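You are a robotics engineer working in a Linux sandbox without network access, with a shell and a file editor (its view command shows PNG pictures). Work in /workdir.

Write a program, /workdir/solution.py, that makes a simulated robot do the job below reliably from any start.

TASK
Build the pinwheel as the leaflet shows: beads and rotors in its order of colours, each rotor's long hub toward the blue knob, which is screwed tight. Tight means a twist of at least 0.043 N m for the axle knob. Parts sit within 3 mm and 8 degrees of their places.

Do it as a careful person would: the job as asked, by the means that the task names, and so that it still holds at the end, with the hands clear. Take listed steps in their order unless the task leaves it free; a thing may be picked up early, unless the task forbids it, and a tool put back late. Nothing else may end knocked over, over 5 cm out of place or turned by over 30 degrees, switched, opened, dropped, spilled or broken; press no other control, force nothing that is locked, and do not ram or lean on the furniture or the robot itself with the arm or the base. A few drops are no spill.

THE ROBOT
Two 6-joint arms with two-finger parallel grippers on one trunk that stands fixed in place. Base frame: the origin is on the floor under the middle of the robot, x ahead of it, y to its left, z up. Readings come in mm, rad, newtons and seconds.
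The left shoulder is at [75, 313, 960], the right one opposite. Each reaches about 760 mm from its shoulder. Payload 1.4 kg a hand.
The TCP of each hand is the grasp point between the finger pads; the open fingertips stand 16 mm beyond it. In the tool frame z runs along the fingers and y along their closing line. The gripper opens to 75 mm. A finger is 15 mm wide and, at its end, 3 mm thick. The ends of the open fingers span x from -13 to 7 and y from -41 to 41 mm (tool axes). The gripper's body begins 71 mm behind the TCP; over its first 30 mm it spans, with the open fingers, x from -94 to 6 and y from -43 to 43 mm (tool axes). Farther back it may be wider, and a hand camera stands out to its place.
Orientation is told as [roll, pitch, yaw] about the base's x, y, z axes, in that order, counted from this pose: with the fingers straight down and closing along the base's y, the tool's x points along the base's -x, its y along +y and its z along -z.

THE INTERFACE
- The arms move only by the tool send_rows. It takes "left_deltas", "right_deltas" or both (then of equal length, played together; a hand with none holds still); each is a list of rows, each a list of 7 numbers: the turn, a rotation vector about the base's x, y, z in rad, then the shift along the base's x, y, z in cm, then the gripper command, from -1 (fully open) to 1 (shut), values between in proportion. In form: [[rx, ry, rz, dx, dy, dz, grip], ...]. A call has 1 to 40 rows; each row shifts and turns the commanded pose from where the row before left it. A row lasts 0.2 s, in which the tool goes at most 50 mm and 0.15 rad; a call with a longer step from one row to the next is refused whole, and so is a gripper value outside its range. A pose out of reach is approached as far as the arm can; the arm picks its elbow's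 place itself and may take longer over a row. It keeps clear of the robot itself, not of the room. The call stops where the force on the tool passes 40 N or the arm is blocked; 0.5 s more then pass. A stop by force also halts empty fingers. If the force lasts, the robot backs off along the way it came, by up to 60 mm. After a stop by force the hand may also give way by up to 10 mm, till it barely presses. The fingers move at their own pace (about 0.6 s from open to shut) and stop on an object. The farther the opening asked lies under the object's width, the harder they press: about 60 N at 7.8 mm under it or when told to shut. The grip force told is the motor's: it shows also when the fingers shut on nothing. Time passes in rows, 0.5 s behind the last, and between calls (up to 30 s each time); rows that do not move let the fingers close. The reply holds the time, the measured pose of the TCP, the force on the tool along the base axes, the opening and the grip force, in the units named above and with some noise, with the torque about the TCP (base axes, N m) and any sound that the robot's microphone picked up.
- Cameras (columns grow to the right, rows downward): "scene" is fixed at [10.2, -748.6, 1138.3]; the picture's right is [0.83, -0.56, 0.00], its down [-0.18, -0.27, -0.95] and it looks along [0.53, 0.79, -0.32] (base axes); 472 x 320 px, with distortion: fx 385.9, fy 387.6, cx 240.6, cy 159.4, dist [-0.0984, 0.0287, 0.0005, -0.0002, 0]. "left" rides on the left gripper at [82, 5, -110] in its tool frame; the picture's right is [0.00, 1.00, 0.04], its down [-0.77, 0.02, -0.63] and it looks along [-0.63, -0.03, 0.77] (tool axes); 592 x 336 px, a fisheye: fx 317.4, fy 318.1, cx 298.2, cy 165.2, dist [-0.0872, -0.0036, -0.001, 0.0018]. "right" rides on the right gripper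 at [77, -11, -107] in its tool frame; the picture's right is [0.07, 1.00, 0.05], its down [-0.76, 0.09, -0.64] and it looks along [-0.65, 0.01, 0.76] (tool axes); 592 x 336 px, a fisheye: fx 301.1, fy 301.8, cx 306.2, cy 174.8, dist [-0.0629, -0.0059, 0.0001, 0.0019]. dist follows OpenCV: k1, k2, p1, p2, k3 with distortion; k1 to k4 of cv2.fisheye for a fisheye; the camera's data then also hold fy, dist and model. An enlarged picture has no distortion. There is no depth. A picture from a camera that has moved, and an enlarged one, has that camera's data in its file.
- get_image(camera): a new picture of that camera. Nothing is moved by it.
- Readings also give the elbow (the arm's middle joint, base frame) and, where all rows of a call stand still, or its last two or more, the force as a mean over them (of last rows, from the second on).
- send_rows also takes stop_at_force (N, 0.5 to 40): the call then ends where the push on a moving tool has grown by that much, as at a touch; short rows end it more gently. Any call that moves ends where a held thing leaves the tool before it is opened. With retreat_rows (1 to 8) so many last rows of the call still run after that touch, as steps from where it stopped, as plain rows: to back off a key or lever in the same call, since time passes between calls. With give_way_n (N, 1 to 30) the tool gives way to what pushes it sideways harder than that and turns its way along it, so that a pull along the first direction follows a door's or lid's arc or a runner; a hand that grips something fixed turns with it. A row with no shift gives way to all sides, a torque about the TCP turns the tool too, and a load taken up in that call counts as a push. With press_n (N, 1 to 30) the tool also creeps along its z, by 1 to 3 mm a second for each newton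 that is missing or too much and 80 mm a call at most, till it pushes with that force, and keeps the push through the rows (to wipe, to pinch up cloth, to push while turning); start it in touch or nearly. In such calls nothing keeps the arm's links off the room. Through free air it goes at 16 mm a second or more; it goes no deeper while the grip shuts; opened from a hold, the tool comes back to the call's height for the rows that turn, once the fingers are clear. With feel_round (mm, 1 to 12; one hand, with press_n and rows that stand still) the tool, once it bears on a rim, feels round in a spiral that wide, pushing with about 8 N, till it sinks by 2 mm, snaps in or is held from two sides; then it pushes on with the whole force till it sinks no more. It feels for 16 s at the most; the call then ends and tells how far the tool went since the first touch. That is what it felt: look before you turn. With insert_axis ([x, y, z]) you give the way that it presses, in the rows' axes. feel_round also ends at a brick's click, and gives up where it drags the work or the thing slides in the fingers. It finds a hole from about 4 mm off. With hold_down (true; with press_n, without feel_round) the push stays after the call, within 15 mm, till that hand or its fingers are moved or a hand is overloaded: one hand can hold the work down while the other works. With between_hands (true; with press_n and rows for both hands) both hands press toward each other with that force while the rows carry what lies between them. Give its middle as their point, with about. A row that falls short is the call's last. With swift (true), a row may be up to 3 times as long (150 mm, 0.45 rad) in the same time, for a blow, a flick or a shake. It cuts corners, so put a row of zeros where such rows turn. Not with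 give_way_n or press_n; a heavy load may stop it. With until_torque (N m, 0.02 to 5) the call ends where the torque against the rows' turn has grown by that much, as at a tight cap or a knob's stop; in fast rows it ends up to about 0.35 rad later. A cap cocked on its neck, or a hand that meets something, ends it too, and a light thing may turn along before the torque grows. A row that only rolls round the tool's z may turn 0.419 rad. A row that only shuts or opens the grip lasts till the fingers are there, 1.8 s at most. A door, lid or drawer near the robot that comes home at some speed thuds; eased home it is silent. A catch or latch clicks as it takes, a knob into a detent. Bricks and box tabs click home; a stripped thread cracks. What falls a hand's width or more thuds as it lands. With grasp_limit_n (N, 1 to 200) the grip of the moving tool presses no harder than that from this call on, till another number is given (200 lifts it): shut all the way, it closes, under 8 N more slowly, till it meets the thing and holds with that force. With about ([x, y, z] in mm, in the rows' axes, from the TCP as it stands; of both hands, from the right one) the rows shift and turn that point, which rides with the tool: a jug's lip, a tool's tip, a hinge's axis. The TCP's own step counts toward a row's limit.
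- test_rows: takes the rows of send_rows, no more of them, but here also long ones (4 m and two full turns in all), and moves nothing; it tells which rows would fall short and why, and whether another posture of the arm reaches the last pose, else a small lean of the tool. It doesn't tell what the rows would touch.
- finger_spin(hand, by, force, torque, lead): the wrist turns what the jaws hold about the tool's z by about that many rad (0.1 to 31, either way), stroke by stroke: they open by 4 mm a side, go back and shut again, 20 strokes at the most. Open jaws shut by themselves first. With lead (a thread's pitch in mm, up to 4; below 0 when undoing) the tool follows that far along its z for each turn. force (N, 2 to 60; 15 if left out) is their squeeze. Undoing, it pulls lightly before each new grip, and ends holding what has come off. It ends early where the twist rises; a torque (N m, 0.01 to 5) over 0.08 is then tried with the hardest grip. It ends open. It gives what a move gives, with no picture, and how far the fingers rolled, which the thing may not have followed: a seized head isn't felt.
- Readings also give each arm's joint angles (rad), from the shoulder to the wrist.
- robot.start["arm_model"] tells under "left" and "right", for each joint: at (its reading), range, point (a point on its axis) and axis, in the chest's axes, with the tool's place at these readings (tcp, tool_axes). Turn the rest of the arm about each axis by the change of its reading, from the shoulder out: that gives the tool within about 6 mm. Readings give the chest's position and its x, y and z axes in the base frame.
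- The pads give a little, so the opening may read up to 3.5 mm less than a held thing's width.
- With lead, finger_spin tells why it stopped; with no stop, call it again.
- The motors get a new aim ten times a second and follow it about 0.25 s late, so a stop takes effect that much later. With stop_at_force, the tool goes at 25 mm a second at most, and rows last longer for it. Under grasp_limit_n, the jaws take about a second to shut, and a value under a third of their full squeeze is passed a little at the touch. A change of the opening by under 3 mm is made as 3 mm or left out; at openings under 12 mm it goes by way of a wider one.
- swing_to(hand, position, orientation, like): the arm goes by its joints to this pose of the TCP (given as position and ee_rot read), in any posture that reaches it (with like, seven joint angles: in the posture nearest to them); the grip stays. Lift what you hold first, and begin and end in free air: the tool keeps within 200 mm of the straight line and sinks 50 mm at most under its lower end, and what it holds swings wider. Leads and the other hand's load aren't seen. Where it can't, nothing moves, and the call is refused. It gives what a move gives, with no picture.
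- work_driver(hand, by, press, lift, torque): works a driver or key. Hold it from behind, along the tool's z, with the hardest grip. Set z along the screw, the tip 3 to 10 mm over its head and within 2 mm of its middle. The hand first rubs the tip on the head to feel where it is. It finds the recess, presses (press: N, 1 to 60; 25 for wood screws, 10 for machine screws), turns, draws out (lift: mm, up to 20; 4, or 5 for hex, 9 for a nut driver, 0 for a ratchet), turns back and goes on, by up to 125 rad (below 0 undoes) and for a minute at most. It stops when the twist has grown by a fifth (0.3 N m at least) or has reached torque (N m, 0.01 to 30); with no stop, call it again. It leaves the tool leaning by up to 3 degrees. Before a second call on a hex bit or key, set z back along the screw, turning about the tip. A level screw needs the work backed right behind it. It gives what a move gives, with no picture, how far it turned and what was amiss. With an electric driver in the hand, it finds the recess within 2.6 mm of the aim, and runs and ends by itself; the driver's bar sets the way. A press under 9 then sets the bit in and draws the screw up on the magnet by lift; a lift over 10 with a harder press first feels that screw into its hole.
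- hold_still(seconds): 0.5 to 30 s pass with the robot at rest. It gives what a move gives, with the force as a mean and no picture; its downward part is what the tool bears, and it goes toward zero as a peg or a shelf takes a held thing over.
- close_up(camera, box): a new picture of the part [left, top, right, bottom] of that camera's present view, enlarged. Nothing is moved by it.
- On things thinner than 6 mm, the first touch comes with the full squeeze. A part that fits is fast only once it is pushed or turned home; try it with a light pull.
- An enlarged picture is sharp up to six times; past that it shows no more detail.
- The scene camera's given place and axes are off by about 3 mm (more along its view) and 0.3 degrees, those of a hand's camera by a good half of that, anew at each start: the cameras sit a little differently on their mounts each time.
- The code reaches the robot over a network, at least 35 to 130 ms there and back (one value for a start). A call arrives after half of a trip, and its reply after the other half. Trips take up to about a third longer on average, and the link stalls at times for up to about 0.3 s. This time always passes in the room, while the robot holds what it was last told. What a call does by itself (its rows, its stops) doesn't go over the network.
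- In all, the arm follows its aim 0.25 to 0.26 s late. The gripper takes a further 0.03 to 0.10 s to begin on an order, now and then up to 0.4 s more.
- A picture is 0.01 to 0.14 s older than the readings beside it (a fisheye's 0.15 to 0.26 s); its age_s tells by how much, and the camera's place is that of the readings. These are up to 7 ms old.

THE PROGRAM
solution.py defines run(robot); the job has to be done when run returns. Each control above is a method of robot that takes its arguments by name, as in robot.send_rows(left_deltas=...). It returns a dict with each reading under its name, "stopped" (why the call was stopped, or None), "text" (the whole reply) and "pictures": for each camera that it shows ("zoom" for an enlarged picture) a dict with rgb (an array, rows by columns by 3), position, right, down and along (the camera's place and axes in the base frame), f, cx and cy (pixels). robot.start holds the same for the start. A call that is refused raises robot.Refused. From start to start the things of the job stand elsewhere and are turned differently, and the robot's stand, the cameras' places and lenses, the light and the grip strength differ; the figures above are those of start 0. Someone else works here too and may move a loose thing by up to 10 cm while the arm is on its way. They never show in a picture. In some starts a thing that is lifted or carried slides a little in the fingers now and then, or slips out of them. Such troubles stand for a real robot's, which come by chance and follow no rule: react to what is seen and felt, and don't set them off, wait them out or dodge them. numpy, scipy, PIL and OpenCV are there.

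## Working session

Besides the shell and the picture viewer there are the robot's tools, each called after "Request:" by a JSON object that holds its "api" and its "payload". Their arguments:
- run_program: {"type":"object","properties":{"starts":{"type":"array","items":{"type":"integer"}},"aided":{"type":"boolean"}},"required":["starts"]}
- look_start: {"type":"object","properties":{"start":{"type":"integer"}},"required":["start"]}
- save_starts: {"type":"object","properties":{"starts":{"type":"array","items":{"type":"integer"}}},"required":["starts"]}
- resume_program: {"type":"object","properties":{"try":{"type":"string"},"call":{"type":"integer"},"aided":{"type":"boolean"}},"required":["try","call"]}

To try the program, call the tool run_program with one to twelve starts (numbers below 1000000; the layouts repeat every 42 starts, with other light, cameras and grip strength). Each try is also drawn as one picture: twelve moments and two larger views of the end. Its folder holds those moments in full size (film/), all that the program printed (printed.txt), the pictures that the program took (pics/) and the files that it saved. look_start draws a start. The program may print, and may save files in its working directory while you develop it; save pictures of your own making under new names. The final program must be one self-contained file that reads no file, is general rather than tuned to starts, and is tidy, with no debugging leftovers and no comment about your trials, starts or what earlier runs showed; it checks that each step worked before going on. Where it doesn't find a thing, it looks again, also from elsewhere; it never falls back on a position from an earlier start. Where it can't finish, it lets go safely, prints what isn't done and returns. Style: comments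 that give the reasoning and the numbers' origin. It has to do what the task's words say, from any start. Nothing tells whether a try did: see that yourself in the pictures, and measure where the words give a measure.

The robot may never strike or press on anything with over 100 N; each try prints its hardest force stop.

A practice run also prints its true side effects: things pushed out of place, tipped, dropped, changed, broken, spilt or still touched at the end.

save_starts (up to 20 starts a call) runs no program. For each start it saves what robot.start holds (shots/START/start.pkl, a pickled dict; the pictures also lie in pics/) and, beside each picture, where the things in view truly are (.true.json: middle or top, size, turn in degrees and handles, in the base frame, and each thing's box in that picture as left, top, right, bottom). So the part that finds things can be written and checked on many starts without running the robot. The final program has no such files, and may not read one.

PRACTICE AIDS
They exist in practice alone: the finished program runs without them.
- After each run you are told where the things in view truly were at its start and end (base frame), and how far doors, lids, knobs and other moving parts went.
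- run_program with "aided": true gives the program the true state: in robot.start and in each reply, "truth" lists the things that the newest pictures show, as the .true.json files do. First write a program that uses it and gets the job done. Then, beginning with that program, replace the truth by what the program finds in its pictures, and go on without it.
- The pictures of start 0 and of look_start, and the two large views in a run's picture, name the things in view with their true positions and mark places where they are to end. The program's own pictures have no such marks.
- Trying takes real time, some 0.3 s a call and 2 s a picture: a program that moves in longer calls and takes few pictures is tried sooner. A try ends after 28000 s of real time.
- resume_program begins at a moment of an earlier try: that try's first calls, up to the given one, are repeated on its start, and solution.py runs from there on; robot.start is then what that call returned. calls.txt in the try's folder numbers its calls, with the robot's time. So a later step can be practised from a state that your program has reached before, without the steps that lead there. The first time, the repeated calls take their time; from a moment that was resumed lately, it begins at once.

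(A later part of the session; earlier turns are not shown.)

View /workdir/runs/048_start52/film.png

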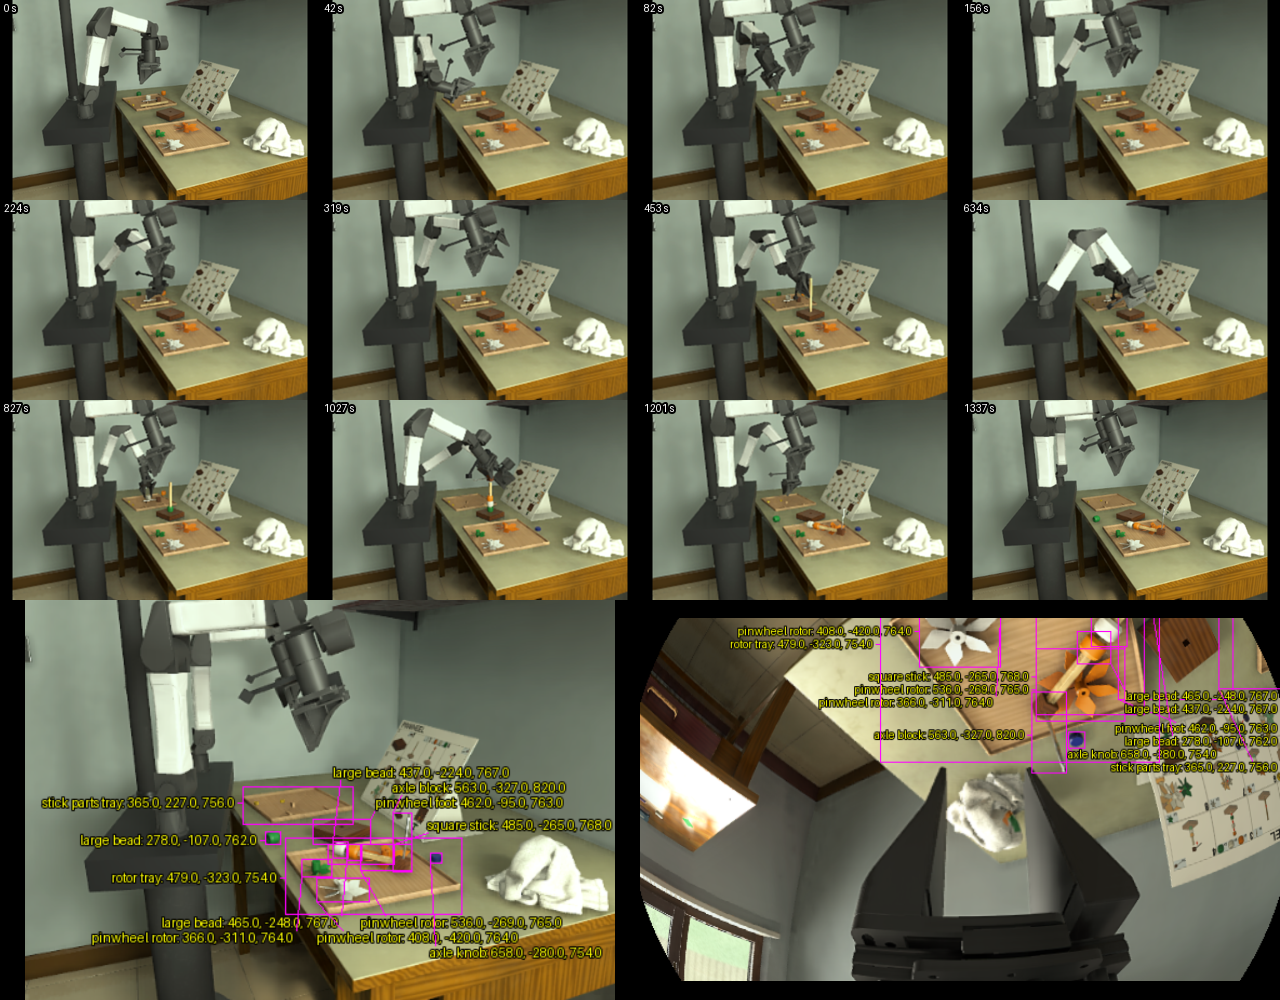

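```bash
cd /workdir && wc -l src/*.py dev/*.py tools/*.py && cat src/a_geom.py src/b_view.py src/c_fit.py
```

```text
   174 src/a_geom.py
   114 src/b_view.py
   126 src/c_fit.py
   385 src/d_things.py
   272 src/e_arm.py
   172 src/f_room.py
   161 src/g_calibrate.py
   140 src/h_handle.py
   315 src/i_join.py
   145 src/j_survey.py
   118 src/k_build.py
    43 dev/aid.py
    12 dev/e0.py
    35 dev/e1.py
    56 dev/e2.py
    65 dev/e3.py
    16 dev/e4.py
    61 dev/e5.py
    36 dev/e6.py
    17 dev/e7.py
    22 dev/e8.py
     9 dev/e9.py
    61 dev/full.py
    79 dev/hooks.py
    16 dev/j1.py
    12 dev/j2.py
    15 dev/p1.py
     4 dev/p2.py
    26 dev/s1.py
     8 tools/build.py
    36 tools/cal1.py
    40 tools/cal2.py
    27 tools/cal3.py
     9 tools/cal4.py
    19 tools/cal5.py
    15 tools/cam.py
    11 tools/dbg.py
    89 tools/dry.py
     4 tools/ed.py
    32 tools/kin.py
    52 tools/lib.py
    15 tools/mont.py
    11 tools/plot.py
    21 tools/rank.py
    45 tools/sel.py
     7 tools/truth.py
  3148 total
import copy
import itertools
import time

import cv2
import numpy as np
from scipy import ndimage
from scipy.optimize import least_squares
from scipy.spatial import ConvexHull
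from scipy.spatial.distance import cdist
from scipy.spatial.transform import Rotation

X, Y, Z = np.eye(3)
DEG = np.pi / 180
RANDOM = np.random.default_rng(0)


class Trouble(Exception):
    """A step didn't work; the message says which."""


class NoWay(Trouble):
    """The planners found nothing."""


class Lost(Trouble):
    """The part isn't where it was believed to be."""


# ---------------------------------------------------------------- geometry
# Lengths are in mm and angles in rad. Most functions also take stacks of their arguments,
# so that the planners can weigh thousands of poses at once.

def norm(v):
    return np.linalg.norm(v, axis=-1)


def unit(v):
    return v / (norm(v)[..., None] + 1e-12)


def dot(a, b):
    return (a * b).sum(-1)


def rot(axis, angle=1.0):
    vector = np.asarray(axis, float) * np.asarray(angle)[..., None]
    if vector.ndim == 1:
        return cv2.Rodrigues(vector)[0]
    return Rotation.from_rotvec(vector.reshape(-1, 3)).as_matrix().reshape(vector.shape + (3,))


def rotvec(matrix):
    return Rotation.from_matrix(matrix.reshape(-1, 3, 3)).as_rotvec().reshape(matrix.shape[:-1])


def turned(matrix, v):
    return (matrix @ np.asarray(v, float)[..., None])[..., 0]


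def angle_between(a, b):
    return np.arctan2(norm(np.cross(a, b)), dot(a, b))


def turn_onto(a, b):
    """The smallest turn that takes direction a into direction b."""
    return rot(unit(np.cross(a, b)), angle_between(a, b))


def heading(v):
    return np.arctan2(v[..., 1], v[..., 0])


def direction(azimuth, elevation=0.0):
    azimuth, elevation = np.broadcast_arrays(azimuth, elevation)
    return np.stack([np.cos(azimuth) * np.cos(elevation), np.sin(azimuth) * np.cos(elevation), np.sin(elevation)], -1)


def wrap(angle, period=2 * np.pi):
    return (angle + period / 2) % period - period / 2


def corners(low, high):
    return np.array(list(itertools.product(*zip(low, high))), float)


class Pose:
    """A frame: its axes (columns of R) and its origin p."""

    def __init__(self, R=np.eye(3), p=(0, 0, 0)):
        stack = np.broadcast_shapes(np.shape(R)[:-2], np.shape(p)[:-1])
        self.R = np.array(np.broadcast_to(R, stack + (3, 3)), float)
        self.p = np.array(np.broadcast_to(p, stack + (3,)), float)

    def __matmul__(self, other):
        return Pose(self.R @ other.R, turned(self.R, other.p) + self.p)

    def __call__(self, points):
        if np.ndim(points) == 1:
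            return turned(self.R, points) + self.p
        return np.asarray(points, float) @ self.R.swapaxes(-1, -2) + self.p[..., None, :]

    def __getitem__(self, i):
        return Pose(self.R[i], self.p[i])

    x = property(lambda self: self.R[..., 0])
    y = property(lambda self: self.R[..., 1])
    z = property(lambda self: self.R[..., 2])

    def inv(self):
        back = self.R.swapaxes(-1, -2)
        return Pose(back, -turned(back, self.p))

    def shifted(self, by):
        return Pose(self.R, self.p + by)

    def nudged(self, d):
        """Shifted by d[:3] and turned by d[3:6], both in its own axes."""
        d = np.asarray(d, float)
        return self @ Pose(rot(d[..., 3:6]), d[..., :3])

    def step_to(self, other):
        """Shift and turn that lead to the other frame, in the outer axes."""
        return np.concatenate([other.p - self.p, rotvec(other.R @ self.R.swapaxes(-1, -2))], -1)

    def stepped(self, d):
        return Pose(rot(d[..., 3:6]) @ self.R, self.p + d[..., :3])


# A solid is a convex body, kept as the planes that bound it.

def hull(points):
    return np.unique(ConvexHull(points).equations.round(4), axis=0)


def drum(radius, low, high):
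    """The corners of an eight-sided prism round an upright cylinder."""
    rim = direction(np.arange(8) * 45 * DEG) * radius / np.cos(22.5 * DEG)
    return np.vstack([rim + low * Z, rim + high * Z])


def in_chunks(function, size, *stacks):
    """Keeps the function's intermediate arrays small."""
    return np.concatenate([function(*(s[i:i + size] for s in stacks)) for i in range(0, max(len(stacks[0]), 1), size)])


class Solids:
    def __init__(self, solids):
        self.planes = np.concatenate(solids).astype(np.float32)
        ends = np.cumsum([len(s) for s in solids])
        self.parts = [slice(end - len(s), end) for end, s in zip(ends, solids)]

    def heights(self, points):
        return self.planes[:, :3] @ points.T.astype(np.float32) + self.planes[:, 3:]

    def tops(self, values):
        """Of a value per plane, the largest per solid."""
        return np.array([values[part].max(0) for part in self.parts])

    def distance(self, points):
        """From the nearest solid; off a solid's corners it comes out a little short."""
        return in_chunks(lambda some: self.tops(self.heights(some)).min(0), 3000, points.reshape(-1, 3)).reshape(points.shape[:-1])

    def hide(self, eye, points):
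        """Whether the line of sight passes right through a solid before it gets to the point, or
        ends deep in one: solids are drawn generously, and may take in a neighbour's edge."""
        def hidden(starts, ends):
            a, b = self.heights(starts), self.heights(ends)
            t = a / np.where(a == b, -1e-6, a - b)
            enters, leaves = self.tops(np.where(a > b, t, 0)), -self.tops(np.where(a > b, -1, -t))
            return ((enters < leaves) & (leaves > 0) & (leaves < 1) | (self.tops(b) < -3)).any(0)

        eye, points = np.broadcast_arrays(eye, points)
        return in_chunks(hidden, 2000, eye.reshape(-1, 3), points.reshape(-1, 3)).reshape(points.shape[:-1])


# ---------------------------------------------------------------- pictures

class View:
    """A picture with its lens and the place that we believe it was taken from."""

    def __init__(self, picture):
        self.rgb = picture["rgb"]
        self.image = self.rgb.astype(np.float32)
        self.size = np.array(self.rgb.shape[1::-1])
        self.f = np.array([picture["f"], picture.get("fy", picture["f"])])
        self.centre = np.array([picture["cx"], picture["cy"]])
        self.lens, self.dist = picture.get("model"), picture.get("dist")
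        axes = np.array([picture["right"], picture["down"], picture["along"]]).T
        self.told = Pose(Rotation.from_matrix(axes).as_matrix(), picture["position"])
        self.pose = self.told
        self.screens = []   # solids that are known to stand in the way

    def bend(self, c):
        """Points in the camera's axes to distorted, normalised picture coordinates."""
        k = self.dist
        if self.lens == "fisheye":
            r = np.hypot(c[..., 0], c[..., 1]) + 1e-9
            t = np.arctan2(r, c[..., 2])
            s = np.minimum(t, 1.4) ** 2     # the polynomial means nothing beyond the lens's rim
            return c[..., :2] * (t * (1 + s * (k[0] + s * (k[1] + s * (k[2] + s * k[3])))) / r)[..., None]
        u = c[..., :2] / np.maximum(c[..., 2:], 1e-3)
        if self.lens == "radial":           # the tangential terms stay under 0.3 px
            s = np.minimum((u ** 2).sum(-1, keepdims=True), 1.0)
            u = u * (1 + s * (k[0] + s * (k[1] + s * k[4])))
        return u

    def project(self, points, pose=None):
        return self.bend((pose or self.pose).inv()(points)) * self.f + self.centre

    def rays(self, pixels):
        want = (np.asarray(pixels, float) - self.centre) / self.f
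        r = np.linalg.norm(want, axis=-1, keepdims=True) + 1e-9
        t = np.linspace(0, 1.4, 400)
        t = np.interp(r, self.bend(np.c_[np.sin(t), 0 * t, np.cos(t)])[:, 0], t)
        return np.concatenate([want / r * np.sin(t), np.cos(t)], -1) @ self.pose.R.T

    def on_plane(self, pixels, point, normal=Z):
        d = self.rays(pixels)
        return self.pose.p + d * ((point - self.pose.p) @ normal / (d @ normal))[..., None]

    def amended(self, screen, shift=0.0):
        """A copy with one more thing in the way, and its place corrected."""
        view = copy.copy(self)
        view.pose, view.screens = self.pose.shifted(shift), self.screens + (screen.solids() if screen else [])
        return view

    def hidden(self, points):
        return Solids(self.screens).hide(self.pose.p, points) if self.screens else np.zeros(points.shape[:-1], bool)

    def inside(self, pixels, margin=0):
        return ((pixels >= margin) & (pixels <= self.size - 1 - margin)).all(-1)

    def sample(self, pixels, image=None):
        image = self.image if image is None else image
        flat = pixels.reshape(-1, pixels.shape[-2], 2).astype(np.float32)
        out = cv2.remap(image, flat, None, cv2.INTER_LINEAR, borderMode=cv2.BORDER_REPLICATE)
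        return out.reshape(pixels.shape[:-1] + image.shape[2:])


def colour_axes(rgb):
    """Brightness, red over green and green over blue, as logarithms: shade and colour cast
    then only add a constant, and drop out of differences."""
    c = np.log(rgb + 12.0)
    return np.stack([c.mean(-1), c[..., 0] - c[..., 1], c[..., 1] - c[..., 2]], -1)


class Map:
    """A part of the table, as some views show it."""

    def __init__(self, views, low, high, step):
        x, y = np.meshgrid(np.arange(low[0], high[0], step), np.arange(low[1], high[1], step), indexing="ij")
        self.views, self.grid, self.step, self.levels = views, np.stack([x, y, 0 * x], -1), step, {}

    def level(self, height):
        """The views laid flat onto that level and blended, the steepest counting most; NaN where none shows it."""
        if height not in self.levels:
            points = self.grid + height * Z
            colour, total = np.zeros(points.shape), np.zeros(points.shape[:2])
            for view in self.views:
                pixels, sight = view.project(points), unit(points - view.pose.p)
                known = view.inside(pixels, 2) & (sight @ view.pose.z > 0.55) & (sight[..., 2] < -0.4)
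                known[known] = ~view.hidden(points[known])
                change = colour_axes(view.sample(pixels)) - colour
                if (known & (total > 0)).any():     # each picture has its own exposure and colour cast
                    change -= np.median(change[known & (total > 0)], 0)
                weight = np.minimum(ndimage.distance_transform_edt(known) * self.step / 30, 1) ** 2 * sight[..., 2] ** 10
                total += weight
                colour += change * (weight / (total + 1e-12))[..., None]
            self.levels[height] = np.where(total[..., None] > 0, colour, np.nan)
        return self.levels[height]

    def matches(self, marks, turns, floor):
        """Scores (1 at most) and poses on the floor at which the marks are seen, best first. A mark
        is (inner, outer, cue): pairs of points on one level whose colours differ as the cue says."""
        scores = np.zeros((len(turns), *self.grid.shape[:2]), np.float32)
        for inner, outer, cue in marks:
            pad = int(norm(np.vstack([inner, outer])).max() / self.step) + 1
            value = np.float32(self.level(3 * round((floor + inner[0, 2]) / 3)) @ unit(np.array(cue, float)))
            shifted = np.lib.stride_tricks.sliding_window_view(np.pad(value, pad, constant_values=np.nan), value.shape)
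            for score, turn in zip(scores, turns):
                i, o = (np.rint(turned(rot(Z, turn), p) / self.step).astype(int).T + pad for p in (inner, outer))
                change = np.nan_to_num(shifted[i[0], i[1]] - shifted[o[0], o[1]])
                score += (change / (np.abs(change) + 0.12)).sum(0) / sum(len(mark[0]) for mark in marks)
        best = scores.max(0)
        top = best == ndimage.maximum_filter(best, int(22 / self.step) | 1)
        found = zip(best[top], np.asarray(turns)[scores.argmax(0)[top]], self.grid[top] + floor * Z)
        return [(score, Pose(rot(Z, turn), place)) for score, turn, place in sorted(found, key=lambda f: -f[0])[:8]]


# ---------------------------------------------------------------- fitting outlines to pictures
#
# An outline is a list of edges. An edge is (pieces, seen, cue): pieces are short runs of five
# points each, seen tells how many of each piece's two faces look at the camera (2: a crease,
# which may be too faint to find), and cue is the way that the colour is expected to change from
# the outside to the inside (ANY: any way). Edges run anticlockwise round their inside.

ALONG = np.linspace(0.1, 0.9, 5)
ANY, DARKER = np.zeros(3), np.array([-1.0, 0, 0])


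def line(a, b, n, seen=True, cue=ANY):
    t = ((np.arange(n)[:, None] + ALONG) / n)[..., None]
    return np.asarray(a) * (1 - t) + np.asarray(b) * t, np.broadcast_to(seen, n), cue


class Probe:
    """What one view shows across each piece of an outline, and how the pieces move in it
    when the parameters change (in units of their spread)."""

    def __init__(self, view, outline, x, spread, most):
        def pixels(at):
            edges = outline(at, view)
            return view.project(np.concatenate([e[0] for e in edges])), edges

        u, edges = pixels(x)
        cue = np.concatenate([np.broadcast_to(e[2], (len(e[0]), 3)) for e in edges])
        run = u[:, -1] - u[:, 0]
        seen = np.concatenate([e[1] for e in edges])
        keep = (seen > 0) & view.inside(u, 3).all(1) & (np.hypot(*run.T) > 0.5)
        keep &= ~view.hidden(np.concatenate([e[0][:, 2] for e in edges]))
        u, cue, self.plain = u[keep], cue[keep], seen[keep] == 1
        self.u, self.normal = u, unit(run[keep]) @ np.array([[0.0, -1.0], [1.0, 0.0]])
        self.slope = np.zeros((len(u), len(x)))
        for i in np.flatnonzero(spread):
            moved = pixels(x + 0.01 * spread * np.eye(len(x))[i])[0][keep]
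            self.slope[:, i] = ((moved - u)[:, 2] * self.normal).sum(1) / 0.01
        self.reach = most
        self.strength = np.zeros((len(u), 2 * most + 1))
        self.sharp = self.strength
        if not len(u):
            return
        across = np.arange(-most, most + 1)[:, None]
        rgb = view.sample(u[:, :, None] + across * self.normal[:, None, None]).mean(1)
        change = ndimage.gaussian_filter1d(colour_axes(rgb), 1.0, axis=1, order=1) * [1, 1.5, 1.5]
        size = np.linalg.norm(change, axis=2)
        agree = np.einsum("nwc,nc->nw", change, cue) / (size * np.linalg.norm(cue, axis=1)[:, None] + 1e-9)
        size = size * np.where(cue.any(1)[:, None], np.clip(4 * agree, 0, 1), 1)
        # Saturating, so that one glaring edge of something else can't outvote many faint true ones.
        self.strength = size / (size + 0.04)
        self.sharp = np.linalg.norm(ndimage.gaussian_filter1d(rgb, 1.0, axis=1, order=1), axis=2)

    def nearest(self, width):
        """For each piece: how far off the best edge near it is (pixels), and its strength."""
        s, n = self.sharp, np.arange(len(self.u))
        offset = np.arange(1 - self.reach, self.reach)
        peak = (s[:, 1:-1] >= s[:, :-2]) & (s[:, 1:-1] > s[:, 2:])
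        merit = peak * self.strength[:, 1:-1] * np.exp(-0.5 * (offset / width) ** 2)
        k = merit.argmax(1)
        a, b, c = s[n, k], s[n, k + 1], s[n, k + 2]
        fine = np.clip(0.5 * (c - a) / np.maximum(2 * b - a - c, 1e-6), -0.5, 0.5)
        return offset[k] + fine, (peak * self.strength[:, 1:-1])[n, k]


def search(probes, offset):
    """The change of parameters that lays most pieces on edges: random trials, narrowed round
    the best ones while the edges' blur is taken back."""
    strength = np.concatenate([p.strength for p in probes])
    slope = np.concatenate([p.slope for p in probes])
    reach, rows = probes[0].reach, np.arange(len(slope))
    random = np.random.default_rng(0)
    # Directions of the parameters, ranked by how many pixels they move the outline.
    _, gain, ways = np.linalg.svd(np.vstack([slope / np.sqrt(len(slope)), 1e-6 * np.eye(slope.shape[1])]),
                                  full_matrices=False)
    best = np.zeros((1, slope.shape[1]))
    blur = max(gain[0] / 4, 1.0)
    step = np.ones(len(gain))
    for blur in np.r_[np.geomspace(blur, 1.0, 6), 1.0]:
        shape = -np.abs(np.arange(-int(2 * blur), int(2 * blur) + 1)) / (4 * blur)
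        soft = ndimage.grey_dilation(strength, structure=shape[None], mode="constant")
        trials = best[random.integers(len(best), size=2500)] + (random.normal(size=(2500, len(gain))) * step) @ ways
        trials = np.vstack([best, trials])
        at = np.clip(np.rint(trials @ slope.T).astype(int) + reach, 0, 2 * reach)
        score = soft[rows, at].mean(1) - 0.004 * ((trials + offset) ** 2).sum(1)
        best = trials[np.argsort(-score)[:40]]
        step = np.minimum(0.5, 0.6 * blur / gain)
    return best[0]


class Fit:
    """Fits outline(x, view) to the views, from x = 0 with the given spread per parameter.
    Gives x, and the share of the plain pieces that lie within so many pixels of an edge."""

    def __init__(self, outline, spread, views, within):
        spread, d = np.asarray(spread, float), np.zeros(len(spread))

        def probe(most):
            return [Probe(v, outline, d * spread, spread, most) for v in views]

        self.x, self.share, self.shares, self.score = d, 0.0, [0.0] * len(views), 0.0
        self.probes = probe(2)
        slope = np.concatenate([p.slope for p in self.probes])
        self.count = len(slope)
        if self.count < 6:
            return
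        most = int(np.clip(3 * norm(slope).max(), 8, 200))
        for _ in range(2):
            d = d + search(probe(most), d)
        for width in (2.5, 1.5, 1.2):
            self.probes = probe(8)
            slope = np.concatenate([p.slope for p in self.probes])
            off, strength = (np.concatenate(a) for a in zip(*[p.nearest(width) for p in self.probes]))
            step = np.zeros(len(d))
            for scale in (2 * width, width, 0.6 * width, 0.5 * width):
                weight = 8 * strength / (1 + ((off - slope @ step) / scale) ** 2) ** 2
                normal = slope.T @ (slope * weight[:, None]) + np.eye(len(d))
                step = np.linalg.solve(normal, slope.T @ (weight * off) - d)
            d = d + step
        on_edge = (np.abs(off - slope @ step) < within) & (strength > 0.2)
        self.x = d * spread
        self.on_edge = np.split(on_edge, np.cumsum([len(p.u) for p in self.probes])[:-1])
        self.shares = [hit[p.plain].sum() / max(p.plain.sum(), 6) for hit, p in zip(self.on_edge, self.probes)]
        plain = np.concatenate([p.plain for p in self.probes])
        self.share, self.score = on_edge[plain].sum() / max(plain.sum(), 6), (on_edge * strength).sum() / max(len(on_edge), 1)
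```

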